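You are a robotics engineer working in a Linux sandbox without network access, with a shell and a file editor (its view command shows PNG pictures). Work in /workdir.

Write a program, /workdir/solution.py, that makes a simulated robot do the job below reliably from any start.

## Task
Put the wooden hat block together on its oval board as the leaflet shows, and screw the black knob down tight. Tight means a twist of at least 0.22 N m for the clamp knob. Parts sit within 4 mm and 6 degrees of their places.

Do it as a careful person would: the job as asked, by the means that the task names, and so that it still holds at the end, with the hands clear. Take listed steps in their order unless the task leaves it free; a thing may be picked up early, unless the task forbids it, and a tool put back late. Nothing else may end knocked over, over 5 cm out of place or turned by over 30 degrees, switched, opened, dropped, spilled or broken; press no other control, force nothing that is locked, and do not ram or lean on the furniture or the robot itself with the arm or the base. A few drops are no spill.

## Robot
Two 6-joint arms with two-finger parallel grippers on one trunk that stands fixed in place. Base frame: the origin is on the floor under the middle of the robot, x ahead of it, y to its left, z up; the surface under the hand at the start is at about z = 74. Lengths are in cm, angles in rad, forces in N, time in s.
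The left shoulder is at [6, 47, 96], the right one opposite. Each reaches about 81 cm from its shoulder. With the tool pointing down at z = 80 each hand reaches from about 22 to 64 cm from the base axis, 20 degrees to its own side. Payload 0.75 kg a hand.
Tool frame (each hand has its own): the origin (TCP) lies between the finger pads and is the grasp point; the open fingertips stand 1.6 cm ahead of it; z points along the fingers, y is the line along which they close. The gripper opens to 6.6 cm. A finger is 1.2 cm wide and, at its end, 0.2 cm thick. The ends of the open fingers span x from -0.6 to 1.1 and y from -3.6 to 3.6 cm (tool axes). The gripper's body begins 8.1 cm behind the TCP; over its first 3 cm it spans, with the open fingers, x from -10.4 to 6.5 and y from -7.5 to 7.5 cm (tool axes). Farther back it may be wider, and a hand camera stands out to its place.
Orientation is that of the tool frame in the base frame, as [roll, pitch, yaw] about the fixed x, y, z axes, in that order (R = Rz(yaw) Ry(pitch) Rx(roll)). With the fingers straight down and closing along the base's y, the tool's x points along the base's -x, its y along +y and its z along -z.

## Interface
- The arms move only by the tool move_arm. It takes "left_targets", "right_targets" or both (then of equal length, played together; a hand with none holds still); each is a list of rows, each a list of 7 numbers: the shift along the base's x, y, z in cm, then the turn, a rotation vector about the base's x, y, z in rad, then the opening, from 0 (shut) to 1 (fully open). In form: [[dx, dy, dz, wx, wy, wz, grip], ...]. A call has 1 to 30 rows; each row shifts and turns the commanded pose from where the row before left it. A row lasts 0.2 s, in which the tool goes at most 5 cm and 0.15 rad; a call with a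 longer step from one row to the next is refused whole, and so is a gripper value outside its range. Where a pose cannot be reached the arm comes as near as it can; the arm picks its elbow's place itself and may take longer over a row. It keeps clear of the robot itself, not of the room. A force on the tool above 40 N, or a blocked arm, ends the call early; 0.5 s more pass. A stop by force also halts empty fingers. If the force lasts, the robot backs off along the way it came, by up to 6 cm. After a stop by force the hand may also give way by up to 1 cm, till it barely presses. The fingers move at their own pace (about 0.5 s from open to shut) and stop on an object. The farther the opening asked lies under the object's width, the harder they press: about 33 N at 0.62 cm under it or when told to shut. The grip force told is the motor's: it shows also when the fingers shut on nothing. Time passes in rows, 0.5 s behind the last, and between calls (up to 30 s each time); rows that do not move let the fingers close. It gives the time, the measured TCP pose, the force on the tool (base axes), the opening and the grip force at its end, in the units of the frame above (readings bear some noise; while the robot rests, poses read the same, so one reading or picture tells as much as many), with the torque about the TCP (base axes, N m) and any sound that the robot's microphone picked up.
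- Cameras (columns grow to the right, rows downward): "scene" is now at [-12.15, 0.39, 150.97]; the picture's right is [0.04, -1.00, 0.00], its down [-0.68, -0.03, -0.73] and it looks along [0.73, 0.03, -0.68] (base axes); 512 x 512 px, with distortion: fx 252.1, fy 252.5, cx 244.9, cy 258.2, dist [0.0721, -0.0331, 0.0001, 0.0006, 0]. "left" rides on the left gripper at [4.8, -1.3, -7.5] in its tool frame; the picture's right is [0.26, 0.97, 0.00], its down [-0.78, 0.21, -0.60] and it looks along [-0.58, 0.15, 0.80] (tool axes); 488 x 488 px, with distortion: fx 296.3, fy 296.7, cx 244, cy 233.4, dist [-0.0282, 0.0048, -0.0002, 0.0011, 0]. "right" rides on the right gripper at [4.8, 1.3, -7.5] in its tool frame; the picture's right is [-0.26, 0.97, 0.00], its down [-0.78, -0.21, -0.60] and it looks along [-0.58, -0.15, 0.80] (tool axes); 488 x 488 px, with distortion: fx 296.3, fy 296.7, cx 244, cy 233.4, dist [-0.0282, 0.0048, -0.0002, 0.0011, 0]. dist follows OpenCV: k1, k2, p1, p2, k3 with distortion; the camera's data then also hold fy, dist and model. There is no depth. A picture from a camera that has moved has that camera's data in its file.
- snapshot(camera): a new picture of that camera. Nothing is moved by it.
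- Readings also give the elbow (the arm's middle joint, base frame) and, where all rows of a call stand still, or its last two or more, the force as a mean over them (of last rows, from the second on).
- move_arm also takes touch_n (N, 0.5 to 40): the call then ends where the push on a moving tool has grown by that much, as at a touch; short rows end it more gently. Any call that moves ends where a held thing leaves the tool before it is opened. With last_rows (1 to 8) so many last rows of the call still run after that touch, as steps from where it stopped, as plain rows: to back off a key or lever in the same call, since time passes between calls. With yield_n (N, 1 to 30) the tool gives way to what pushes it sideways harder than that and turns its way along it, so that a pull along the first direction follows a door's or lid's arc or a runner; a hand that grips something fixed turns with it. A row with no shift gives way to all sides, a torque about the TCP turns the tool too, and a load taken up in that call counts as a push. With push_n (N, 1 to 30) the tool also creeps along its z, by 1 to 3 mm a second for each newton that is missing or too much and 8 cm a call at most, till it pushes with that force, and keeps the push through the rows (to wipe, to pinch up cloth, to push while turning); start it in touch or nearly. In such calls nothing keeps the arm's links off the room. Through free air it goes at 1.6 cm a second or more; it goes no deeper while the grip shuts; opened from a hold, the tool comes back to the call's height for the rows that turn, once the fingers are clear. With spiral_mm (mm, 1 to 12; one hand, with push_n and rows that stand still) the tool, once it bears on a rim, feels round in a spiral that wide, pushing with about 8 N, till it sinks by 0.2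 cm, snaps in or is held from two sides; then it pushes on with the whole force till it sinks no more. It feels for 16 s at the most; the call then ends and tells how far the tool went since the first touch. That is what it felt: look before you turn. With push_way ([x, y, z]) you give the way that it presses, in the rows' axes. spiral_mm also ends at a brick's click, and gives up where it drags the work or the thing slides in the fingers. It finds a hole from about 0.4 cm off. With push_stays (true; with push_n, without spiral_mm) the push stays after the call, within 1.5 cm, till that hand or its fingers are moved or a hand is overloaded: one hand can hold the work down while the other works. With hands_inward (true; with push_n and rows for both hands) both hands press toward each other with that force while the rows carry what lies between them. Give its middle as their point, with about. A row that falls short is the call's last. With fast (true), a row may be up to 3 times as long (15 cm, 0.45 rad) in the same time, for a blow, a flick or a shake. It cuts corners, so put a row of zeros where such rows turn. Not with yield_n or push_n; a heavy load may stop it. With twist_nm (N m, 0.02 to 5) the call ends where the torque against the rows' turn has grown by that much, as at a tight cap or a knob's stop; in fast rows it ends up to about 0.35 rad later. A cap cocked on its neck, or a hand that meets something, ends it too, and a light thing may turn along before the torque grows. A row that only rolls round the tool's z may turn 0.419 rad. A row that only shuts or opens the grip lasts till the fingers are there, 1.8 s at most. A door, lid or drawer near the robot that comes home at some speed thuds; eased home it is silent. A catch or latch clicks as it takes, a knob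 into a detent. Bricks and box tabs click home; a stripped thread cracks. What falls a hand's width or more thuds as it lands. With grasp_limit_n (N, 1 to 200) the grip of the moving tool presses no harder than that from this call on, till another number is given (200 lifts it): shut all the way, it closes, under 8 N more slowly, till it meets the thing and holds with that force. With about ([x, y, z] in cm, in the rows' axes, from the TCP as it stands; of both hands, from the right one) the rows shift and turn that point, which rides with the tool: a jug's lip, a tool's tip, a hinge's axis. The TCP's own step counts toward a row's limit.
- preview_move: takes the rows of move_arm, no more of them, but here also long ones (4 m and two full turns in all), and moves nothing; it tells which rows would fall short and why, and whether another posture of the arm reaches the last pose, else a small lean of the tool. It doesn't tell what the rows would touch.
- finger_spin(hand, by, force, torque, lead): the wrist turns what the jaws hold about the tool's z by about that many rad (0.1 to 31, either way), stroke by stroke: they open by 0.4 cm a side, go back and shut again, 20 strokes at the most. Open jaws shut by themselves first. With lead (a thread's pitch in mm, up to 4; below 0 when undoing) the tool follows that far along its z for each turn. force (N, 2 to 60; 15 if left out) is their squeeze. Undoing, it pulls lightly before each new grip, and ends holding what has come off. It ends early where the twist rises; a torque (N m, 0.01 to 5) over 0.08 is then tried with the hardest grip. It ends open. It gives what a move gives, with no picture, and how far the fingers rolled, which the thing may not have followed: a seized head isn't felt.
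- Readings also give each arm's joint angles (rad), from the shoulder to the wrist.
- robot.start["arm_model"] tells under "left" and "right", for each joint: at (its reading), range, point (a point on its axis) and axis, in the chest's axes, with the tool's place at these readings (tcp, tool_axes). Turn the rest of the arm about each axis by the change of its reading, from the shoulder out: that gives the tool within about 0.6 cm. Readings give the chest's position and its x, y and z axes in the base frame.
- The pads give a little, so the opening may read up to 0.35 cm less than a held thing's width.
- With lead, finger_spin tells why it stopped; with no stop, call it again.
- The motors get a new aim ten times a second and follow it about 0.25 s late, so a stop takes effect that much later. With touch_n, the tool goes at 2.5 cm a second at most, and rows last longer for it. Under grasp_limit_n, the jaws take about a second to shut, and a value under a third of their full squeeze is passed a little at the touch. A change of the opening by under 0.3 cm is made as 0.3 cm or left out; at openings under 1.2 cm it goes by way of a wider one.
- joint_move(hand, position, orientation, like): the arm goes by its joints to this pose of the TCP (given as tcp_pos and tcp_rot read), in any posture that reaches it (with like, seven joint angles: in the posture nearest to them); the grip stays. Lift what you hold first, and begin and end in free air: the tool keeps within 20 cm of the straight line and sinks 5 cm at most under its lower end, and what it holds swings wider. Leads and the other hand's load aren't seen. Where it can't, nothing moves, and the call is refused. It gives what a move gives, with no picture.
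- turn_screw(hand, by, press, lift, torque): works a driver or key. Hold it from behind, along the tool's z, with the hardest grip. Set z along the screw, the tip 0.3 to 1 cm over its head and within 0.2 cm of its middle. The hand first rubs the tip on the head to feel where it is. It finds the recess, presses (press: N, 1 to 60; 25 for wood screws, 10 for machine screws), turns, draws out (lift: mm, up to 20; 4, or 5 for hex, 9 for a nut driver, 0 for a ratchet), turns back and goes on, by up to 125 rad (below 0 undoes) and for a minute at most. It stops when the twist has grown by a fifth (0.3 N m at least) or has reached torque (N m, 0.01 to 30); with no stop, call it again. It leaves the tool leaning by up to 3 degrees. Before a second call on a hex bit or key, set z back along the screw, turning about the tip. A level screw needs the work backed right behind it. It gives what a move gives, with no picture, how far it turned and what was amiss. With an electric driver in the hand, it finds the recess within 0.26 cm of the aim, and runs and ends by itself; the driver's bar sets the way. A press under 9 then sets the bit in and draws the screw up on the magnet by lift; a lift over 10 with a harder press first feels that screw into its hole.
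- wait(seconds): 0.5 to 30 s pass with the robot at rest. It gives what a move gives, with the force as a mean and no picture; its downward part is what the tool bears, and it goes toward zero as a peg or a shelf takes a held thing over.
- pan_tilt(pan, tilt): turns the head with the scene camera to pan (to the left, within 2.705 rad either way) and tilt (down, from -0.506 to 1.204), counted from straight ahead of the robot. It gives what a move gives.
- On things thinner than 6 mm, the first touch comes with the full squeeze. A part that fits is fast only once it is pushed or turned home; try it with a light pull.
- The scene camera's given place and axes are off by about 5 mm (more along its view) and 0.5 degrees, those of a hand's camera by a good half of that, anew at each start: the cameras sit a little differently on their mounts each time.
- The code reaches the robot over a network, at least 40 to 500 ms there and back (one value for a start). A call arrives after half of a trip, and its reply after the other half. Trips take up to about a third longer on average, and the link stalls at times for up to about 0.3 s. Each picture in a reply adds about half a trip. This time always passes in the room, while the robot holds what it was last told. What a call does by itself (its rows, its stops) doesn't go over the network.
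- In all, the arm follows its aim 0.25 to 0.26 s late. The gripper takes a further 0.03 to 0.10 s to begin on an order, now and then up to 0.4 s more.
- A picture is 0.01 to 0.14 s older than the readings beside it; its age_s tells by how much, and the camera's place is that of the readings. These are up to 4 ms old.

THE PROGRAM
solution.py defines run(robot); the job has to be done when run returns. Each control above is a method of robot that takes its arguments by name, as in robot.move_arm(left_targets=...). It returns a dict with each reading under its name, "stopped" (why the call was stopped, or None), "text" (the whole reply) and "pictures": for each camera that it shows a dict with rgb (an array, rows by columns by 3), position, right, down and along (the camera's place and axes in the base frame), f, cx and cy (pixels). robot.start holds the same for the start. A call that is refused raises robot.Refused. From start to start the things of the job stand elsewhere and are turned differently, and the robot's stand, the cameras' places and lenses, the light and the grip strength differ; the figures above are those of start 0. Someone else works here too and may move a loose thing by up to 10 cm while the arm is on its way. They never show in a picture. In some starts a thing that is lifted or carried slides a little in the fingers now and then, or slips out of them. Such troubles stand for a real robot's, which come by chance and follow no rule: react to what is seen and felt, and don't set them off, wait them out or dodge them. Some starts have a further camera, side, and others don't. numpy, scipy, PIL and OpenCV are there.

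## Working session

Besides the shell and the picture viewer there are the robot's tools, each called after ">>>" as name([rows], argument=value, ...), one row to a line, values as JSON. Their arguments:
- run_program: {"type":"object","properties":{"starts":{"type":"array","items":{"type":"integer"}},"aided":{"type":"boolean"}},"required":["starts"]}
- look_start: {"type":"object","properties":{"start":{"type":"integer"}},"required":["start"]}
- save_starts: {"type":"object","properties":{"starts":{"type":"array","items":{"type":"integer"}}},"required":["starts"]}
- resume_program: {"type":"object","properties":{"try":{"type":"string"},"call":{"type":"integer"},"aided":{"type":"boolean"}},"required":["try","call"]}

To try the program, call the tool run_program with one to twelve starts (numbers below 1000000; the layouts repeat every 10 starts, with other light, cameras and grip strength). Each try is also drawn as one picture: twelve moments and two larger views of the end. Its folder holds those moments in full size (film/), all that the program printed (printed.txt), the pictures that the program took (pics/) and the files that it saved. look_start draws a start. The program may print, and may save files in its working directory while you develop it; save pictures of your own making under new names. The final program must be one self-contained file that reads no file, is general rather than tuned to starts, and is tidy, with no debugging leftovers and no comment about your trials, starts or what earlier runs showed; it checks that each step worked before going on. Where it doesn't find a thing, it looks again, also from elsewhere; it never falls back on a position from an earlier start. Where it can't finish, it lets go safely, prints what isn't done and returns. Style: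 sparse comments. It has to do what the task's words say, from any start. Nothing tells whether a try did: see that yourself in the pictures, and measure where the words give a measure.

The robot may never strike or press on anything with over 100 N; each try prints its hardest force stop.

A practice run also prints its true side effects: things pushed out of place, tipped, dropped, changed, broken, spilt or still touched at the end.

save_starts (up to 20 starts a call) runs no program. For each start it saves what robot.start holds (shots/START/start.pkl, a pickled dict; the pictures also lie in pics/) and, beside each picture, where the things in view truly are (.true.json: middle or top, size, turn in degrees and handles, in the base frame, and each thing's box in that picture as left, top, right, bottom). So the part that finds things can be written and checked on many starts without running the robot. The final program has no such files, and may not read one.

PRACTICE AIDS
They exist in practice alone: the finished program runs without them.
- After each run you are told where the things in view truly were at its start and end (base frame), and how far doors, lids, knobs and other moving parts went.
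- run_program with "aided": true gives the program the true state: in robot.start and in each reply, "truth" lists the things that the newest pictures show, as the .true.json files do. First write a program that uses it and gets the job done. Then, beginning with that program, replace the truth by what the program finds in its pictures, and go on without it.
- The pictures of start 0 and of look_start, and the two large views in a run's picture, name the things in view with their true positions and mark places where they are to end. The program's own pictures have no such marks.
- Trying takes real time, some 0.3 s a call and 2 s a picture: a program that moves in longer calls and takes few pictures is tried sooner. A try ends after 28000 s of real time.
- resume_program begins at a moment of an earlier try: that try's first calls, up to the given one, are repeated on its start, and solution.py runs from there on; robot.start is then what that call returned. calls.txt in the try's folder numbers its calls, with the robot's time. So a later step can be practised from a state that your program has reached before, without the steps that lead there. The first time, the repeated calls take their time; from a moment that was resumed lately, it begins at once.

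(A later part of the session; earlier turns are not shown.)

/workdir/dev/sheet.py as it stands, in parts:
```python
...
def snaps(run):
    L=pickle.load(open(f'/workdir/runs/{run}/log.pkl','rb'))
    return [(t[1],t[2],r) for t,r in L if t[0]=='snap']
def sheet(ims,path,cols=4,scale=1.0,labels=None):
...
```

```bash
cd /workdir; cat dev/shapes.py; cat dev/g.json; cat dev/explore_lib.py
```

```text
from vis import *
G = dict(ba=15.2, bb=13.7, bt=1.6, plx=6.0, ply=9.0, psx=11.0, psy=4.0, pr=0.4, ph=1.8, pc=0.1, rr=0.36, rt=0.4, rh=13.5,
         lao=14.1, lbo=12.6, lai=9.35, lbi=7.85, lto=0.69, lti=0.69, lhx=6.0, lhy=9.0, hr=0.47, bh=2.2,
         sao=14.1, sbo=12.6, sai=9.35, sbi=7.85, sto=0.68, sti=0.68, shx=11.0, shy=4.0,
         ca=9.2, cb=7.65, cy=2.45, cw=1.8, chh=1.8, ct=0.0, ch=9.2,
         ea=9.2, eb=7.65, ex=3.8, ey=2.4, eh=8.4, ew=1.8, ehh=1.8, et=0.0,
         mx=3.8, my=2.4, mh=8.4, mc=0.3, mcz=0.6, mr=0.45, mtx=0.0,
         da=6.6, db=2.35, dn=4.0, dw=1.1, dh=2.0, dr=0.45, dm=2.5,
         kr=1.8, kh=2.0, kc=0.15, khr=0.4)

def pins_of(g):
    return np.array([(sx*g['plx'], sy*g['ply']) for sx in (1,-1) for sy in (1,-1)]+[(sx*g['psx'], sy*g['psy']) for sx in (1,-1) for sy in (1,-1)])

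def board(g):
    s=Shape(); xy=oval(g['ba'],g['bb'],np.arange(96)*2*np.pi/96)
    s.prism(xy,0,g['bt']); s.solid(np.r_[level(xy[::2],0),level(xy[::2],g['bt'])])
    for p in pins_of(g):
        z=g['bt']+g['ph']
        s.convex(np.r_[level(circle(g['pr'],p),g['bt']),level(circle(g['pr'],p),z-2*g['pc']),level(circle(g['pr']-g['pc'],p),z)],STEEL)
    s.convex(np.r_[level(circle(g['rr']),g['bt']),level(circle(g['rr']),12.3)],STEEL)
    s.convex(np.r_[level(circle(g['rt']),12.3),level(circle(g['rt']),g['rh']-.08),level(circle(g['rt']-.08),g['rh'])],STEEL)
    return s.done()

def brim(g,k):
    s=Shape(); ao,bo,ai,bi,to,ti=[g[k+n] for n in ('ao','bo','ai','bi','to','ti')]
    if k=='l':
        O=oval(ao,bo,np.linspace(-np.pi+to,-to,33)); I=oval(ai,bi,np.linspace(-np.pi+ti,-ti,33)); H=np.array([(g['lhx'],-g['lhy']),(-g['lhx'],-g['lhy'])]); c=np.array([0,-8.8])
    else:
        O=oval(ao,bo,np.linspace(-to,to,33)); I=oval(ai,bi,np.linspace(-ti,ti,33)); H=np.array([(g['shx'],g['shy']),(g['shx'],-g['shy'])]); c=np.array([10.65,0])
    O=O-c; I=I-c; H=H-c
    s.prism(np.r_[O,I[::-1]],0,g['bh'])
    for h in H: s.hole(h,g['hr'],g['bh'])
    for i in range(0,32,4):
        q=np.r_[O[i:i+5:2],I[i:i+5:4]]; s.solid(np.r_[level(q,0),level(q,g['bh'])])
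    return s.done()

def side(g):
    s=Shape(); V=[]
    for z,d in [(0,0)]+[(g['ch']-g['chh']*(1-np.sin(u)),g['cw']*(1-np.cos(u))) for u in np.linspace(0,np.pi/2,8)]:
        d+=g['ct']*z/9.2; a,b=g['ca']-d,g['cb']-d; t=np.arcsin(g['cy']/b)
        V.append(level(oval(a,b,np.linspace(-np.pi+t,-t,25))+[0,5.05],z))
    s.convex(np.vstack(V)); return s.done()

def end(g):
    s=Shape(); V=[]
    top=np.arcsin(1-(9.2-g['eh'])/g['ehh'])
    for z,d in [(0,0)]+[(9.2-g['ehh']*(1-np.sin(u)),g['ew']*(1-np.cos(u))) for u in np.linspace(0,top,4)]:
        d+=g['et']*z/9.2; a,b=g['ea']-d,g['eb']-d; t=np.arcsin(g['ey']/b)
        V.append(level(oval(a,b,np.linspace(-t,t,7))-[6.5,0],z))
    for z in (0,g['eh']): V.append(level(np.array([(g['ex'],g['ey']),(g['ex'],-g['ey'])])-[6.5,0],z))
    s.convex(np.vstack(V)); return s.done()

def centre(g):
    s=Shape(); q=np.array([(1,1),(-1,1),(-1,-1),(1,-1.)])
    s.convex(np.r_[level(q*[g['mx']-g['mc']-g['mtx'],g['my']-g['mc']],0),level(q*[g['mx']-g['mtx'],g['my']],g['mcz']),level(q*[g['mx'],g['my']],g['mh'])])
    s.hole((0,0),g['mr'],g['mh']); return s.done()

def bar(g):
    s=Shape(); t=(np.arange(40)+.5)*2*np.pi/40
    xy=np.c_[g['da']*np.sign(np.cos(t))*np.abs(np.cos(t))**(2/g['dn']),g['db']*np.sign(np.sin(t))*np.abs(np.sin(t))**(2/g['dn'])]
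    V=[level(xy,0)]+[level(xy*k,g['dw']+(g['dh']-g['dw'])*(1-k**g['dm'])) for k in (1,.9,.75,.55,.3)]
    s.convex(np.vstack(V)); s.hole((0,0),g['dr'],g['dh']); return s.done()

def knob(g):
    s=Shape(); r,c=g['kr'],g['kc']
    s.convex(np.r_[level(circle(r,n=24),0),level(circle(r,n=24),g['kh']-c),level(circle(r-c,n=24),g['kh'])],BLACK); s.hole((0,0),g['khr'],g['kh']); return s.done()

BUILD=dict(board=board,long=lambda g:brim(g,'l'),short=lambda g:brim(g,'s'),side=side,end=end,centre=centre,bar=bar,knob=knob)
NAMES={'block board':'board','long brim piece':'long','short brim piece':'short','crown side piece':'side','crown end piece':'end','centre block':'centre','dark crease bar':'bar','clamp knob':'knob'}


G.update(f0a=-0.12,f0b=0.88,f0z=1.6,f0t=0.16,f1a=-1.936,f1b=1.9,f1z=-3.5,f1o=2.38,fi=0.097)
def finger(g,sg):
    s=Shape()
    def ring(z,a,b,o): return [(x,sg*y,z) for x in (a,b) for y in ((g['f0z']-z)*g['fi'],o)]
    mid=ring(g['f1z'],g['f1a'],g['f1b'],g['f1o'])
    s.convex(np.array(ring(g['f0z'],g['f0a'],g['f0b'],g['f0t'])+mid),BLACK)
    s.solid(np.array(mid+ring(-4.6,-2.4,3.0,2.8)+ring(-5.8,-2.7,3.2,3.0)+ring(-8.1,-2.2,2.4,3.0)))
    return s.done()
BUILD.update({'f+':lambda g:finger(g,1),'f-':lambda g:finger(g,-1)})
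{"ba": 15.2, "bb": 13.7, "bt": 1.6067, "plx": 5.9286, "ply": 8.724, "psx": 10.6888, "psy": 4.0233, "pr": 0.3773, "ph": 1.5925, "pc": 0.1073, "rr": 0.3851, "rt": 0.3619, "rh": 13.5, "lao": 14.0783, "lbo": 12.6492, "lai": 9.4193, "lbi": 7.9623, "lto": 0.6908, "lti": 0.6957, "lhx": 5.9232, "lhy": 8.8448, "hr": 0.4526, "bh": 2.2, "sao": 14.1042, "sbo": 12.5682, "sai": 9.3599, "sbi": 7.8779, "sto": 0.6764, "sti": 0.6726, "shx": 10.73, "shy": 4.0294, "ca": 9.1655, "cb": 7.6281, "cy": 2.3938, "cw": 2.3458, "chh": 2.5639, "ct": 0.1439, "ch": 9.2, "ea": 9.2261, "eb": 7.8502, "ex": 3.8498, "ey": 2.4089, "eh": 8.4, "ew": 2.1082, "ehh": 2.8025, "et": 0.1902, "mx": 3.8, "my": 2.4, "mh": 8.4, "mc": 0.3905, "mcz": 1.3512, "mr": 0.4763, "mtx": 0.017, "da": 6.5292, "db": 2.241, "dn": 4.1487, "dw": 1.8278, "dh": 2.0, "dr": 0.4737, "dm": 2.5, "kr": 1.8042, "kh": 2.0, "kc": 0.1202, "khr": 0.4228, "f0a": -0.12, "f0b": 0.88, "f0z": 1.6, "f0t": 0.16, "f1a": -1.936, "f1b": 1.9, "f1z": -3.5, "f1o": 2.38, "fi": 0.097}import numpy as np, pickle, time
from scipy.spatial.transform import Rotation as Rot
np.set_printoptions(precision=3,suppress=True,linewidth=200)
def Rz(a): c,s=np.cos(a),np.sin(a); return np.array([[c,-s,0],[s,c,0],[0,0,1.]])
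def Ry(a): c,s=np.cos(a),np.sin(a); return np.array([[c,0,s],[0,1.,0],[-s,0,c]])
def Rx(a): c,s=np.cos(a),np.sin(a); return np.array([[1.,0,0],[0,c,-s],[0,s,c]])
DOWN=Ry(np.pi)
SH={'left':np.array([6,47,96.]),'right':np.array([6,-47,96.])}
LO=np.array([-3.054,-1.815,0.035,-3.054,-1.833,-3.054]); HI=np.array([3.054,1.222,3.107,3.054,2.199,3.054])
L1=np.hypot(5.955,30); A1=np.arctan2(5.955,30); L2=30.; L3=19.975
def fk(h,q):
    R=Rz(q[0])@Ry(q[1]); e=SH[h]+R@[5.955,0,30]; R=R@Ry(q[2]); w=e+R[:,2]*L2
    R=R@Rz(q[3])@Ry(q[4])@Rz(q[5]); return w+R[:,2]*L3,R
def ik(h,p,R):
    w=np.array(p)-R[:,2]*L3-SH[h]; d=np.linalg.norm(w)
    c=(d*d-L1*L1-L2*L2)/(2*L1*L2)
    if abs(c)>1: return None
    b=np.arccos(c); q0=np.arctan2(w[1],w[0])
    q1=np.arctan2(np.hypot(w[0],w[1]),w[2])-np.arctan2(L2*np.sin(b),L1+L2*np.cos(b))-A1; q2=b+A1
    M=(Rz(q0)@Ry(q1+q2)).T@R
    q=np.array([q0,q1,q2,np.arctan2(M[1,2],M[0,2]),np.arccos(np.clip(M[2,2],-1,1)),np.arctan2(M[2,1],-M[2,0])])
    return q if np.all(q>LO) and np.all(q<HI) else None
def qread(rep,h):
    q=np.array(rep[h+'_joint angles'])[[0,1,3,4,5,6]]
    return q*([-1,1,1,-1,1,-1] if h=='left' else 1)
CAMP={'left':np.array([4.8,-1.3,-7.5]),'right':np.array([4.8,1.3,-7.5])}
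class X:
    def __init__(s, robot):
        s.r=robot; s.last=robot.start; s.log=[('start',dict(robot.start))]
        s.grip={'left':1.0,'right':1.0}
    def pose(s,h):
        return np.array(s.last[h+'_tcp_pos'],float), Rot.from_euler('xyz',s.last[h+'_tcp_rot']).as_matrix()
    def rec(s,tag,rep):
        if 'left_tcp_pos' in rep: s.last=rep
        s.log.append((tag,dict(rep)))
        return rep
    def rows(s,h,rows,**kw):
        while rows:
            rep=s.r.move_arm(**{h+'_targets':[[float(v) for v in r] for r in rows[:30]]},**kw)
            s.rec(('move',h,rows[:30],kw),rep); rows=rows[30:]
        return rep
    def go(s,h,p,R,grip=None,step=4.0,joint=True,**kw):
        p0,R0=s.pose(h); p=np.array(p,float)
        if grip is not None: s.grip[h]=grip
        q0=ik(h,p0,R0); q1=ik(h,p,R)
        if q1 is None: print('no ik',p); return None
        n=int(max(1,np.ceil(np.linalg.norm(p-p0)/step),np.ceil(np.abs(q1-q0).max()/0.11)))
        while True:
            if joint:
                P=[fk(h,q0+(q1-q0)*k/n) for k in range(n+1)]
                P=[(np.array([a[0],a[1],max(a[2],min(p0[2],p[2]))]),b) for a,b in P]
            else:
                w=Rot.from_matrix(R@R0.T).as_rotvec()
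                P=[(p0+(p-p0)*k/n,Rot.from_rotvec(w*k/n).as_matrix()@R0) for k in range(n+1)]
            rows=[list(b[0]-a[0])+list(Rot.from_matrix(b[1]@a[1].T).as_rotvec())+[s.grip[h]] for a,b in zip(P,P[1:])]
            r=np.array(rows)
            if np.linalg.norm(r[:,:3],axis=1).max()<4.9 and np.linalg.norm(r[:,3:6],axis=1).max()<0.148: break
            n+=1
        rep=s.rows(h,rows,**kw)
        q,Q=s.pose(h)
        print(h,'go',np.round(p,2),'err',np.round(q-p,2),np.round(np.degrees(Rot.from_matrix(Q@R.T).as_rotvec()),2),'F',rep[h+'_force'],'stop',rep['stopped'],'t',rep['time_s'])
        return rep
    def snap(s,c,tag=''):
        rep=s.r.snapshot(camera=c)
        d=dict(s.last); d.update(rep); s.log.append((('snap',c,tag),d)); return rep
    def view(s,h,target,az,lean,dist,tag='',zmin=85):
        R=Rz(az)@Ry(-lean)@DOWN
        d=R@np.array([-0.40,0.09 if h=='left' else -0.09,0.91])
        p=np.array(target)-d*dist-R@CAMP[h]
        q=ik(h,p,R)
        if q is None or abs(q[5])>2.9 or q[2]<0.3 or p[2]<zmin or abs(q[3])>1.3: print('skip',tag,az,lean,p); return
        p0,R0=s.pose(h)
        z=max(p0[2],p[2],93)
        if p0[2]<z-1: s.go(h,[p0[0],p0[1],z],R0,joint=False)
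        if p[2]<z-1: s.go(h,[p[0],p[1],z],R)
        s.go(h,p,R); s.snap(h,tag)
    def save(s):
        pickle.dump(s.log,open('log.pkl','wb'))
```

```bash
cd /workdir; cat dev/ba.py dev/cal_f.py dev/cal_p.py dev/cal_p2.py dev/err.py dev/tools.py dev/sheet.py; cat solution.py; ls runs/004_start0 runs/004_start0/pics | head -80
```

```text
from tools import *
import scipy.sparse as sp, scipy.sparse.linalg as spl
class BA:
    """views: dict(shot, cam=key, items=[(kind, key, local)], occl=[(kind,key,local,grow)]); poses[key]; key None = camera frame fixed"""
    def __init__(s,g,free,views,poses,priors,gsig=None,extra=None):
        s.g,s.free,s.views,s.poses,s.priors=g,free,views,poses,priors; s.g0=dict(g); s.gsig=gsig or {}; s.extra=extra
    def T(s,v,key,local):
        if key[0]=='mount': return inv(s.poses[key])@local
        return inv(s.poses[v['cam']])@s.poses[key]@local
    def step(s,reach,sigmas,spacing=4,shape=True,verbose=True):
        kinds={k for v in s.views for k,*_ in v['items']+v['occl']}
        SH={k:shapes.BUILD[k](s.g) for k in kinds}
        free=s.free if shape else []
        dV={k:{} for k in kinds}
        for n in free:
            g=dict(s.g); g[n]+=1e-4
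            for k in {k for v in s.views for k,*_ in v['items']}:
                if s.owner(n,k):
                    d=(shapes.BUILD[k](g).V-SH[k].V)/1e-4
                    if np.abs(d).max()>1e-6: dV[k][n]=d
        idx={key:len(free)+6*i for i,key in enumerate(s.poses)}; N=len(free)+6*len(s.poses)
        Js,O,M,meta=[],[],[],[]
        for v in s.views:
            v['cs']=[]
            for i,(kind,key,local) in enumerate(v['items']):
                T=s.T(v,key,local)
                others=[(SH[k2],s.T(v,key2,l2),0.1) for j,(k2,key2,l2) in enumerate(v['items']) if j!=i]+[(SH[k2],s.T(v,key2,l2),gr) for k2,key2,l2,gr in v['occl']]
                c=contour(v['shot'],SH[kind],T,others,spacing)
                if 'filter' in v and len(c['uv']):
                    m=v['filter'](c,kind,T); c={a:b[m] for a,b in c.items()}
                if len(c['uv'])<3: continue
                o,m=candidates(v['shot'],c,reach); S=slopes(v['shot'],c['P'],c['n'])
                J=np.zeros((len(S),N))
                sh=SH[kind]; k=c['k']; f=(sh.f0[k]+(sh.f1[k]-sh.f0[k])*c['f'])[:,None]
                for n,d in dV[kind].items(): J[:,free.index(n)]=np.sum(S*((d[sh.a[k]]*(1-f)+d[sh.b[k]]*f)@T[:3,:3].T),1)
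                C=s.poses[key if key[0]=='mount' else v['cam']]; W=apply(C,c['P']); Sw=S@C[:3,:3].T
                ck=idx[key if key[0]=='mount' else v['cam']]
                J[:,ck:ck+6]=-np.c_[Sw,np.cross(W-C[:3,3],Sw)]
                if key[0]!='mount': J[:,idx[key]:idx[key]+6]=np.c_[Sw,np.cross(W-s.poses[key][:3,3],Sw)]
                Js.append(sp.csr_matrix(J)); O.append(o); M.append(m); c['kind']=kind; v['cs'].append(c); meta.append(c)
        J=sp.vstack(Js).tocsr(); O=np.vstack(O); M=np.vstack(M)
        pw=np.zeros(N); pe=np.zeros(N)
        for i,n in enumerate(free): pw[i]=1/s.gsig.get(n,0.5)**2; pe[i]=s.g0[n]-s.g[n]
        for key,i in idx.items(): pw[i:i+6]=1/np.asarray(s.priors[key][1])**2; pe[i:i+6]=gap(s.priors[key][0],s.poses[key])
        H0=np.diag(pw); b0=pw*pe
        if s.extra and shape:
            r0=np.array(s.extra(s.g)); Je=np.zeros((len(r0),N))
            for i,n in enumerate(free):
                g=dict(s.g); g[n]+=1e-4; Je[:,i]=(np.array(s.extra(g))-r0)/1e-4
            H0=H0+Je.T@Je; b0=b0-Je.T@r0
        x=np.zeros(N)
        for sg in sigmas:
            aim,w=match(O,M,J@x,sg); ww=w/(sg*sg)/2
            H=(J.T@sp.diags(ww)@J).toarray()+H0
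            x=np.linalg.solve(H,J.T@(ww*aim)+b0)
        res=aim-J@x; s.sd=np.sqrt(np.diag(np.linalg.inv(H)))
        at=0
        for c in meta: n=len(c['uv']); c['w']=w[at:at+n]; c['res']=res[at:at+n]; at+=n
        for i,n in enumerate(free): s.g[n]+=x[i]
        for key,i in idx.items(): s.poses[key]=nudge(s.poses[key],x[i:i+6])
        if verbose: print('n',len(w),'inl',(w>.4).mean().round(3),'rms',np.sqrt((w*res**2).sum()/w.sum()).round(3))
    def owner(s,n,k):
        if k in('f+','f-'): return n[0]=='f'
        if k=='board': return n in('ba','bb','bt') or n[0] in 'pr'
        if k in('long','short'): return n[0]==k[0] or n in('hr','bh')
        return n[0]==dict(side='c',end='e',centre='m',bar='d',knob='k')[k]
    def show(s): print({n:(round(float(s.g[n]),3),round(float(s.sd[i]),3)) for i,n in enumerate(s.free)})
def fingers(run,hand,w): return [('f+',('mount',run,hand),frame(None,[0,w/2,0])),('f-',('mount',run,hand),frame(None,[0,-w/2,0]))]
from ba import *
views=[];poses={};priors={}
def filt(c,kind,T): return c['rim']&(apply(inv(T),c['P'])[:,2]>-3.3)
def add(run,h,r,init):
    sh=Shot(r['pictures'][h]); M=inv(tool(r,h))@sh.T; key=('mount',run,h)
    if key not in poses: priors[key]=(M.copy(),[.3]*3+[.005]*3); M[:3,3]+=init; poses[key]=M
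    views.append(dict(shot=sh,cam=None,items=fingers(run,h,r[h+'_grip_width']),occl=[],filter=filt))
S=snaps('005_start4')
for k in (0,1,2,3): add(4,'left',S[k][2],[-0.3,0.45,0])
for i in range(10):
    r=pickle.load(open(f'shots/{i}/start.pkl','rb'))
    for h in ('left','right'): add(i,h,r,[0,0,0])
g=dict(shapes.G)
b=BA(g,['f0a','f0b','f0t','f1a','f1b','f1o','fi'],views,poses,priors,dict(f0t=.05,fi=.05))
b.step(30,[20,14,10],shape=False); b.step(20,[10,7,5]); b.step(12,[6,4,3]); b.step(8,[3,2,1.5]); b.step(6,[2,1.5,1]); b.step(6,[1.5,1]); b.show()
for k in list(poses)[:8]: print(k,gap(poses[k],priors[k][0]))
sheet([draw(v['shot'],v['cs'],1,.5) for v in views[:6]],'/tmp/a.png',3,1)
from ba import *
def load(runs):
    views=[];poses={};priors={}
    for run in runs:
        L=pickle.load(open(f'runs/{run}/log.pkl','rb')); r0=L[0][1]
        fv=[];fp={};fq={}
        for h in ('left','right'):
            sh=Shot(r0['pictures'][h]); M=inv(tool(r0,h))@sh.T; key=('mount',run,h); fp[key]=M; fq[key]=(M.copy(),[.3]*3+[.005]*3)
            fv.append(dict(shot=sh,cam=None,items=fingers(run,h,r0[h+'_grip_width']),occl=[],filter=lambda c,k,T:c['rim']&(apply(inv(T),c['P'])[:,2]>-3.3)))
        b=BA(dict(shapes.G),[],fv,fp,fq)
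        for a in ((30,[20,14,10]),(20,[10,7,5]),(8,[3,2,1.5]),(6,[1.5,1])): b.step(*a,verbose=False)
        for k in fp: poses[k]=fp[k]; priors[k]=(fp[k].copy(),[1e-4]*6)
        objs=truth_poses(r0['truth'])
        for i,(kind,T) in enumerate(objs): poses[('obj',run,i)]=T; priors[('obj',run,i)]=(T.copy(),[.06,.06,1e-4,1e-5,1e-5,.006])
        for k,(c,t,r) in enumerate(snaps(run)):
            if c=='scene' or t in('gripper','finger'): continue
            sh=Shot(r['pictures'][c]); key=('cam',run,k); T=tool(r,c)@fp[('mount',run,c)]
            poses[key]=T; priors[key]=(T.copy(),[.7]*3+[.05]*3)
            items=[(kind,('obj',run,i),np.eye(4)) for i,(kind,O) in enumerate(objs) if np.linalg.norm(O[:3,3]-T[:3,3])<48 and sh.inside(sh.project(apply(O,shapes.BUILD[kind](shapes.G).V[::7] if 0 else np.array([[0,0,1.],[5,0,1],[-5,0,1],[0,5,1],[0,-5,1]]))),0).any()]
            views.append(dict(shot=sh,cam=key,items=items,occl=[(a,b_,l,0.15) for a,b_,l in fingers(run,c,r[c+'_grip_width'])],tag=t,hand=c,run=run,r=r,k=k))
    return views,poses,priors
if __name__=='__main__':
    views,poses,priors=load(['004_start0','005_start4'])
    keep={k:v for k,v in priors.items()}
    for k in priors:
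        if k[0]=='obj': priors[k]=(priors[k][0],[1e-4]*6)
    for v in views: v['filter']=lambda c,k,T:c['rim']&(c['tag']==WOOD)
    b=BA(dict(shapes.G),[],views,poses,priors)
    for a in ((40,[30,20,14]),(25,[14,10,7]),(15,[7,5,4]),(8,[4,3,2])): b.step(*a,spacing=7)
    pickle.dump(poses,open('/tmp/poses.pkl','wb'))
    for v in views[::4]: print(v['run'],v['k'],v['hand'],v['tag'],gap(poses[v['cam']],priors[v['cam']][0])*[1,1,1,57.3,57.3,57.3],np.concatenate([c['w'] for c in v['cs']]).mean().round(2))
    v=views[1]; sh=v['shot']; T=inv(poses[('obj','004_start0',0)])@poses[v['cam']]
    uv=np.array([(310,217),(812,241),(155,409),(957,446),(374,776),(709,796)])/3+[60,0]-1/3
    d=sh.rays(uv)@T[:3,:3].T; print(T[:3,3]+d*((3.4-T[2,3])/d[:,2])[:,None])
    sheet([draw(v['shot'],v['cs'],1) for v in views[1::8]],'/tmp/a.png',4,1)
from cal_p import *
import json
views,poses,priors=load(['004_start0','005_start4'])
poses.update(pickle.load(open('/tmp/poses.pkl','rb')))
for k in priors:
    if k[0]=='obj' and k[2]>0: priors[k]=(priors[k][0],[.12,.12,1e-4,1e-5,1e-5,.006])
g=dict(shapes.G); g.update(plx=5.85,ply=8.7,psx=10.65,psy=4.02,lhx=5.85,lhy=8.7,shx=10.65,shy=4.02,ct=0.3,et=0.3)
free=[k for k in g if k[0]!='f' and k not in('ba','bb','rh','bh','ch','eh','mh','dh','kh','mx','my')]
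def extra(g):
    out=[]
    for k,sz in (('long',(21.7,7.5)),('short',(6.7,15.7)),('side',(17.3,5.2)),('end',(5.4,4.8)),('bar',(13.2,4.7)),('knob',(3.6,3.6))):
        V=shapes.BUILD[k](g).V; out+=list((np.ptp(V,axis=0)[:2]-sz)/0.04)
    return out
b=BA(g,free,views,poses,priors,dict(pc=.05,mc=.2,mcz=.3,kc=.1,dn=2,dm=2),extra)
for a in ((8,[4,3]),(8,[3,2]),(6,[2,1.5]),(5,[1.5,1]),(5,[1.2,1]),(5,[1,.8]),(5,[1,.8])): b.step(*a,spacing=4)
b.show(); print(np.array(extra(b.g))*.04)
json.dump({k:round(float(v),4) for k,v in b.g.items()},open('dev/g.json','w'))
pickle.dump(poses,open('/tmp/poses2.pkl','wb'))
from collections import defaultdict
st=defaultdict(list)
for v in views:
    for c in v['cs']:
        for tag in set(c['tag']):
            m=c['tag']==tag; st[c['kind'],int(tag)].append(np.c_[c['w'],c['res']][m])
for k,a in st.items():
    a=np.vstack(a); print(k,len(a),'inl',(a[:,0]>.4).mean().round(2),'rms',np.sqrt((a[:,0]*a[:,1]**2).sum()/a[:,0].sum()).round(2))
sel=[(7,(150,60,330,240)),(12,(90,40,380,220)),(14,(160,0,340,230)),(41,(150,70,330,250)),(45,(150,70,330,250)),(54,(180,0,360,260)),(58,(110,60,360,240)),(85,(150,60,330,260))]
sheet([draw(views[i]['shot'],views[i]['cs'],3,.7,cr) for i,cr in sel],'/tmp/a.png',3,0.75)
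from cal_p import *
import explore_lib as X, json
shapes.G.update(json.load(open('dev/g.json')))
views,poses,priors=load(['004_start0','005_start4'])
poses.update(pickle.load(open('/tmp/poses2.pkl','rb')))
b=BA(dict(shapes.G),[],views,poses,priors); b.step(5,[1,1])
keys=list(poses)
out=[]
for v in views:
    inl=np.concatenate([c['w'] for c in v['cs']]); i=keys.index(v['cam']); sd=b.sd[6*i:6*i+6]
    h=v['hand']; Tr=tool(v['r'],h); Tt=poses[v['cam']]@inv(poses[('mount',v['run'],h)])
    if inl.mean()<.72 or sd[:3].max()>0.06: continue
    d=gap(Tt,Tr); q=X.ik(h,Tr[:3,3],Tr[:3,:3]); q2=X.ik(h,Tt[:3,3],Tt[:3,:3])
    out.append((v['run'],h,q,Tr,Tt))
    print(v['run'][:3],h[0],'%2d'%v['k'],Tr[:3,3].round(0),q.round(1),'dp',d[:3].round(2),'dw',np.degrees(d[3:]).round(1),'tool',np.degrees(Tr[:3,:3].T@d[3:]).round(1),'dq',None if q2 is None else ((q2-q)*1000).round().astype(int))
pickle.dump(out,open('/tmp/err.pkl','wb'))
import sys; sys.path.insert(0,'/workdir/dev')
from sheet import *; from vis import *; import shapes
np.set_printoptions(precision=3,suppress=True,linewidth=200)
def tool(r,h): return frame(Rotation.from_euler('xyz',r[h+'_tcp_rot']).as_matrix(),r[h+'_tcp_pos'])
def truth_poses(things):
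    return [(shapes.NAMES[t['name']],frame(rz(np.radians(t['yaw'])),[t['centre'][0],t['centre'][1],t['foot_top_z'][0]])) for t in things if t['name'] in shapes.NAMES]
def draw(shot,cs,scale=2,gamma=0.8,crop=None):
    im=cv2.resize((255*(shot.rgb/255.)**gamma).astype(np.uint8),None,fx=scale,fy=scale,interpolation=cv2.INTER_CUBIC)
    for c in cs:
        w=c.get('w',np.ones(len(c['uv'])))
        for p,t in zip(c['uv'],w):
            q=((p+.5)*scale-.5)*16
            cv2.circle(im,(int(q[0]),int(q[1])),16,(255,0,0) if t<0.4 else (0,255,255),-1,cv2.LINE_AA,4)
    if crop: im=im[crop[1]*scale:crop[3]*scale,crop[0]*scale:crop[2]*scale]
    return im
import pickle, numpy as np, cv2
def snaps(run):
    L=pickle.load(open(f'/workdir/runs/{run}/log.pkl','rb'))
    return [(t[1],t[2],r) for t,r in L if t[0]=='snap']
def sheet(ims,path,cols=4,scale=1.0,labels=None):
    out=[]
    for k,i in enumerate(ims):
        i=np.ascontiguousarray(i if scale==1 else cv2.resize(i,None,fx=scale,fy=scale,interpolation=cv2.INTER_CUBIC if scale>1 else cv2.INTER_AREA)).copy()
        cv2.putText(i,str(labels[k] if labels else k),(5,20),0,0.6,(255,255,0),2); out.append(i)
    H=max(i.shape[0] for i in out); W=max(i.shape[1] for i in out)
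    out=[np.pad(i,((0,H-i.shape[0]),(0,W-i.shape[1]),(0,0))) for i in out]
    while len(out)%cols: out.append(out[0]*0)
    cv2.imwrite(path,np.vstack([np.hstack(out[k:k+cols]) for k in range(0,len(out),cols)])[:,:,::-1])
import numpy as np, pickle, time
from scipy.spatial.transform import Rotation as Rot
np.set_printoptions(precision=3,suppress=True,linewidth=200)
def Rz(a): c,s=np.cos(a),np.sin(a); return np.array([[c,-s,0],[s,c,0],[0,0,1.]])
def Ry(a): c,s=np.cos(a),np.sin(a); return np.array([[c,0,s],[0,1.,0],[-s,0,c]])
def Rx(a): c,s=np.cos(a),np.sin(a); return np.array([[1.,0,0],[0,c,-s],[0,s,c]])
DOWN=Ry(np.pi)
SH={'left':np.array([6,47,96.]),'right':np.array([6,-47,96.])}
LO=np.array([-3.054,-1.815,0.035,-3.054,-1.833,-3.054]); HI=np.array([3.054,1.222,3.107,3.054,2.199,3.054])
L1=np.hypot(5.955,30); A1=np.arctan2(5.955,30); L2=30.; L3=19.975
def fk(h,q):
    R=Rz(q[0])@Ry(q[1]); e=SH[h]+R@[5.955,0,30]; R=R@Ry(q[2]); w=e+R[:,2]*L2
    R=R@Rz(q[3])@Ry(q[4])@Rz(q[5]); return w+R[:,2]*L3,R
def ik(h,p,R):
    w=np.array(p)-R[:,2]*L3-SH[h]; d=np.linalg.norm(w)
    c=(d*d-L1*L1-L2*L2)/(2*L1*L2)
    if abs(c)>1: return None
    b=np.arccos(c); q0=np.arctan2(w[1],w[0])
    q1=np.arctan2(np.hypot(w[0],w[1]),w[2])-np.arctan2(L2*np.sin(b),L1+L2*np.cos(b))-A1; q2=b+A1
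    M=(Rz(q0)@Ry(q1+q2)).T@R
    q=np.array([q0,q1,q2,np.arctan2(M[1,2],M[0,2]),np.arccos(np.clip(M[2,2],-1,1)),np.arctan2(M[2,1],-M[2,0])])
    return q if np.all(q>LO) and np.all(q<HI) else None
def qread(rep,h):
    q=np.array(rep[h+'_joint angles'])[[0,1,3,4,5,6]]
    return q*([-1,1,1,-1,1,-1] if h=='left' else 1)
CAMP={'left':np.array([4.8,-1.3,-7.5]),'right':np.array([4.8,1.3,-7.5])}
class X:
    def __init__(s, robot):
        s.r=robot; s.last=robot.start; s.log=[('start',dict(robot.start))]
        s.grip={'left':1.0,'right':1.0}
    def pose(s,h):
        return np.array(s.last[h+'_tcp_pos'],float), Rot.from_euler('xyz',s.last[h+'_tcp_rot']).as_matrix()
    def rec(s,tag,rep):
        if 'left_tcp_pos' in rep: s.last=rep
        s.log.append((tag,dict(rep)))
        return rep
    def rows(s,h,rows,**kw):
        while rows:
            rep=s.r.move_arm(**{h+'_targets':[[float(v) for v in r] for r in rows[:30]]},**kw)
            s.rec(('move',h,rows[:30],kw),rep); rows=rows[30:]
        return rep
    def go(s,h,p,R,grip=None,step=4.0,joint=True,**kw):
        p0,R0=s.pose(h); p=np.array(p,float)
        if grip is not None: s.grip[h]=grip
        q0=ik(h,p0,R0); q1=ik(h,p,R)
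        if q1 is None: print('no ik',p); return None
        n=int(max(1,np.ceil(np.linalg.norm(p-p0)/step),np.ceil(np.abs(q1-q0).max()/0.11)))
        while True:
            if joint:
                P=[fk(h,q0+(q1-q0)*k/n) for k in range(n+1)]
                P=[(np.array([a[0],a[1],max(a[2],min(p0[2],p[2]))]),b) for a,b in P]
            else:
                w=Rot.from_matrix(R@R0.T).as_rotvec()
                P=[(p0+(p-p0)*k/n,Rot.from_rotvec(w*k/n).as_matrix()@R0) for k in range(n+1)]
            rows=[list(b[0]-a[0])+list(Rot.from_matrix(b[1]@a[1].T).as_rotvec())+[s.grip[h]] for a,b in zip(P,P[1:])]
            r=np.array(rows)
            if np.linalg.norm(r[:,:3],axis=1).max()<4.9 and np.linalg.norm(r[:,3:6],axis=1).max()<0.148: break
            n+=1
        rep=s.rows(h,rows,**kw)
        q,Q=s.pose(h)
        print(h,'go',np.round(p,2),'err',np.round(q-p,2),np.round(np.degrees(Rot.from_matrix(Q@R.T).as_rotvec()),2),'F',rep[h+'_force'],'stop',rep['stopped'],'t',rep['time_s'])
        return rep
    def snap(s,c,tag=''):
        rep=s.r.snapshot(camera=c)
        d=dict(s.last); d.update(rep); s.log.append((('snap',c,tag),d)); return rep
    def view(s,h,target,az,lean,dist,tag='',zmin=85):
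        R=Rz(az)@Ry(-lean)@DOWN
        d=R@np.array([-0.40,0.09 if h=='left' else -0.09,0.91])
        p=np.array(target)-d*dist-R@CAMP[h]
        q=ik(h,p,R)
        if q is None or abs(q[5])>2.9 or q[2]<0.3 or p[2]<zmin or abs(q[3])>1.3: print('skip',tag,az,lean,p); return
        p0,R0=s.pose(h)
        z=max(p0[2],p[2],93)
        if p0[2]<z-1: s.go(h,[p0[0],p0[1],z],R0,joint=False)
        if p[2]<z-1: s.go(h,[p[0],p[1],z],R)
        s.go(h,p,R); s.snap(h,tag)
    def save(s):
        pickle.dump(s.log,open('log.pkl','wb'))
def run(robot):
    x=X(robot); h='left'
    p,R=x.pose(h); cmd=[p.copy(),DOWN.copy()]
    def to(p,R,n=1,still=0,tag=''):
        q0=ik(h,*x.pose(h))
        d=np.r_[p-cmd[0],Rot.from_matrix(R@cmd[1].T).as_rotvec()]
        n=max(n,int(np.ceil(np.linalg.norm(d[:3])/4)),int(np.ceil(np.linalg.norm(d[3:])/.12)))
        r=x.rows(h,[list(d/n)+[1]]*n+[[0]*6+[1]]*still)
        cmd[0]=p; cmd[1]=R
        q=ik(h,*x.pose(h)); qc=ik(h,p,R)
        print(tag,'e',np.round((qc-q)*1000).astype(int),'dq',np.round((q-q0)*1000).astype(int),'ep',np.round(x.pose(h)[0]-p,2),r[h+'_force'],r[h+'_moment'],r['time_s'])
    to(cmd[0],cmd[1],tag='zero')
    to(np.array([44,16,92.]),DOWN,tag='go')
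    to(cmd[0],cmd[1],still=5,tag='still')
    r=x.rec('wait',robot.wait(seconds=3)); print(np.round(x.pose(h)[0]-cmd[0],2))
    for j in range(6):
        for d in [40,4,4]+[-5]*9+[-4,-4]+[30,-21]:
            q=ik(h,*cmd); q[j]+=d/1000
            to(*fk(h,q),tag=f'j{j} {d:3d}')
    to(cmd[0]+[0,0,5],cmd[1],tag='up')
    for d in [-2,-2,-.2,-.2,-.2,-.2]: to(cmd[0]+[0,0,d],cmd[1],tag=f'z {d}')
    for d in [.2]*5+[-.2]*6: to(cmd[0]+[d,0,0],cmd[1],tag=f'x {d}')
    x.go(h,[35,30,104],DOWN)
    for g in (1,.8,.6,.4,.2,0,1):
        x.grip[h]=g; x.rows(h,[[0]*6+[g]]*3); x.snap(h,'finger'); print(g,x.last['left_grip_width'])
    x.go('right',[30,-14,110],Rz(1.45)@Ry(-0.9)@DOWN)
    for az in (-2.4,-1.6,-0.8,0,0.8,1.6):
        x.go(h,[32,14,102],Rz(az)@DOWN); x.snap('right','gripper'); x.snap('scene','gripper')
    x.go('right',[30,-35,104],DOWN)
    b=np.array([45.5,0,75.5])
    for h,sg in (('left',1),('right',-1)):
        for az in (-2.0,-1.4,-0.8,-0.2,0.4,1.0):
            for lean,dist in ((0.05,34),(0.3,26),(0.6,24)):
                x.view(h,b+[-3,3*sg,0],az*sg,lean,dist,'board',zmin=89)
        x.go(h,[30,35*sg,104],DOWN)
    for h,sg,c in (('left',1,[58.4,19.4,79]),('right',-1,[59.3,-20.7,79])):
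        for az in (-2.0,-1.4,-0.7,0,0.7,1.4):
            for lean,dist in ((0.1,18),(0.5,18)):
                x.view(h,c,az*sg,lean,dist,'end',zmin=86)
        x.go(h,[30,35*sg,104],DOWN)
    x.save()
runs/004_start0:
calls.txt
film
film.png
log.pkl
pics
printed.txt
solution.py

runs/004_start0/pics:
000_left.json
000_left.png
000_right.json
000_right.png
000_scene.json
000_scene.png
005_left.json
005_left.png
008_left.json
008_left.png
011_left.json
011_left.png
013_left.json
013_left.png
016_left.json
016_left.png
018_left.json
018_left.png
022_left.json
022_left.png
027_left.json
027_left.png
032_left.json
032_left.png
037_left.json
037_left.png
042_left.json
042_left.png
048_left.json
048_left.png
053_left.json
053_left.png
058_left.json
058_left.png
063_left.json
063_left.png
068_left.json
068_left.png
073_left.json
073_left.png
078_right.json
078_right.png
083_right.json
083_right.png
088_right.json
088_right.png
092_right.json
092_right.png
097_right.json
097_right.png
102_right.json
102_right.png
107_right.json
107_right.png
111_right.json
111_right.png
116_right.json
116_right.png
120_right.json
120_right.png
125_right.json
125_right.png
129_right.json
129_right.png
135_right.json
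135_right.png
140_right.json
140_right.png
144_right.json
144_right.png
```

View /workdir/start0/pics/000_scene.png

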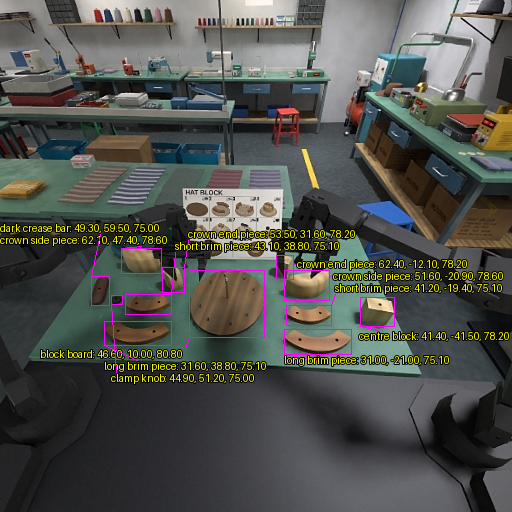

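```bash
cd /workdir; cat > /tmp/v.py <<'E'
import sys; sys.path.insert(0,'/workdir/dev')
from sheet import *
S=snaps('003_start4'); print([(i,c,t) for i,(c,t,r) in enumerate(S)])
S=snaps('004_start0'); print([(i,c,t) for i,(c,t,r) in enumerate(S)])
sheet([S[i][2]['pictures'][S[i][0]]['rgb'] for i in range(1,len(S),3)][:12],'/tmp/a.png',4,1)
E
python /tmp/v.py; ls runs/003_start4/pics; cat shots/0/pics/*scene*.true.json | head -60
```

```text
[]
[(0, 'left', 'board'), (1, 'left', 'board'), (2, 'left', 'board'), (3, 'left', 'board'), (4, 'left', 'board'), (5, 'left', 'board'), (6, 'left', 'knob'), (7, 'left', 'knob'), (8, 'left', 'knob'), (9, 'left', 'knob'), (10, 'left', 'knob'), (11, 'left', 'bar'), (12, 'left', 'bar'), (13, 'left', 'bar'), (14, 'left', 'bar'), (15, 'left', 'bar'), (16, 'left', 'bar'), (17, 'right', 'long'), (18, 'right', 'long'), (19, 'right', 'long'), (20, 'right', 'long'), (21, 'right', 'long'), (22, 'right', 'long'), (23, 'right', 'long'), (24, 'right', 'long'), (25, 'right', 'long'), (26, 'right', 'long'), (27, 'right', 'long'), (28, 'right', 'long'), (29, 'right', 'short'), (30, 'right', 'short'), (31, 'right', 'short'), (32, 'right', 'short'), (33, 'right', 'short'), (34, 'right', 'short'), (35, 'right', 'short'), (36, 'right', 'short'), (37, 'right', 'short'), (38, 'right', 'short'), (39, 'right', 'short'), (40, 'right', 'centre'), (41, 'right', 'centre'), (42, 'right', 'centre'), (43, 'right', 'centre'), (44, 'right', 'centre'), (45, 'right', 'centre'), (46, 'right', 'centre'), (47, 'right', 'centre'), (48, 'right', 'centre'), (49, 'right', 'centre'), (50, 'right', 'centre'), (51, 'right', 'centre'), (52, 'right', 'side'), (53, 'right', 'side'), (54, 'right', 'side'), (55, 'right', 'side'), (56, 'right', 'side'), (57, 'right', 'side'), (58, 'right',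 'side'), (59, 'right', 'side'), (60, 'right', 'side'), (61, 'right', 'side'), (62, 'right', 'end'), (63, 'right', 'end')]
000_left.json
000_left.png
000_right.json
000_right.png
000_scene.json
000_scene.png
003_scene.json
003_scene.png
005_left.json
005_left.png
007_left.json
007_left.png
009_left.json
009_left.png
012_left.json
012_left.png
014_left.json
014_left.png
016_left.json
016_left.png
018_left.json
018_left.png
{"time_s": 0.0, "things": [{"name": "block board", "centre": [46.6, 10.0, 80.8], "size": [30.4, 27.4, 13.5], "yaw": 170.0, "tilt": 0, "foot_top_z": [74.0, 87.5], "box": [189, 270, 264, 337]}, {"name": "long brim piece", "centre": [31.6, 38.8, 75.1], "size": [21.7, 7.5, 2.2], "yaw": -90.0, "tilt": 0, "foot_top_z": [74.0, 76.2], "box": [104, 321, 171, 345]}, {"name": "long brim piece", "centre": [31.0, -21.0, 75.1], "size": [21.7, 7.5, 2.2], "yaw": -87.0, "tilt": 0, "foot_top_z": [74.0, 76.2], "box": [284, 329, 351, 354]}, {"name": "short brim piece", "centre": [43.1, 38.8, 75.1], "size": [6.7, 15.7, 2.2], "yaw": -174.0, "tilt": 0, "foot_top_z": [74.0, 76.2], "box": [125, 294, 171, 314]}, {"name": "short brim piece", "centre": [41.2, -19.4, 75.1], "size": [6.7, 15.7, 2.2], "yaw": -177.0, "tilt": 0, "foot_top_z": [74.0, 76.2], "box": [286, 305, 331, 325]}, {"name": "crown side piece", "centre": [62.1, 47.4, 78.6], "size": [17.3, 5.2, 9.2], "yaw": -94.0, "tilt": 0, "foot_top_z": [74.0, 83.2], "box": [121, 248, 161, 273]}, {"name": "crown side piece", "centre": [51.6, -20.9, 78.6], "size": [17.3, 5.2, 9.2], "yaw": -75.0, "tilt": 0, "foot_top_z": [74.0, 83.2], "box": [284, 270, 329, 300]}, {"name": "crown end piece", "centre": [53.5, 31.6, 78.2], "size": [5.4, 4.8, 8.4], "yaw": -132.0, "tilt": 0, "foot_top_z": [74.0, 82.4], "box": [162, 267, 184, 292]}, {"name":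 "crown end piece", "centre": [62.4, -12.1, 78.2], "size": [5.4, 4.8, 8.4], "yaw": -25.0, "tilt": 0, "foot_top_z": [74.0, 82.4], "box": [276, 255, 293, 279]}, {"name": "centre block", "centre": [41.4, -41.5, 78.2], "size": [7.6, 4.8, 8.4], "yaw": 80.0, "tilt": 0, "foot_top_z": [74.0, 82.4], "box": [360, 297, 394, 326]}, {"name": "dark crease bar", "centre": [49.3, 59.5, 75.0], "size": [13.2, 4.7, 2.0], "yaw": -165.0, "tilt": 0, "foot_top_z": [74.0, 76.0], "box": [91, 276, 109, 305]}, {"name": "clamp knob", "centre": [44.9, 51.2, 75.0], "size": [3.6, 3.6, 2.0], "yaw": 27.0, "tilt": 0, "foot_top_z": [74.0, 76.0], "box": [111, 295, 122, 304]}]}
```

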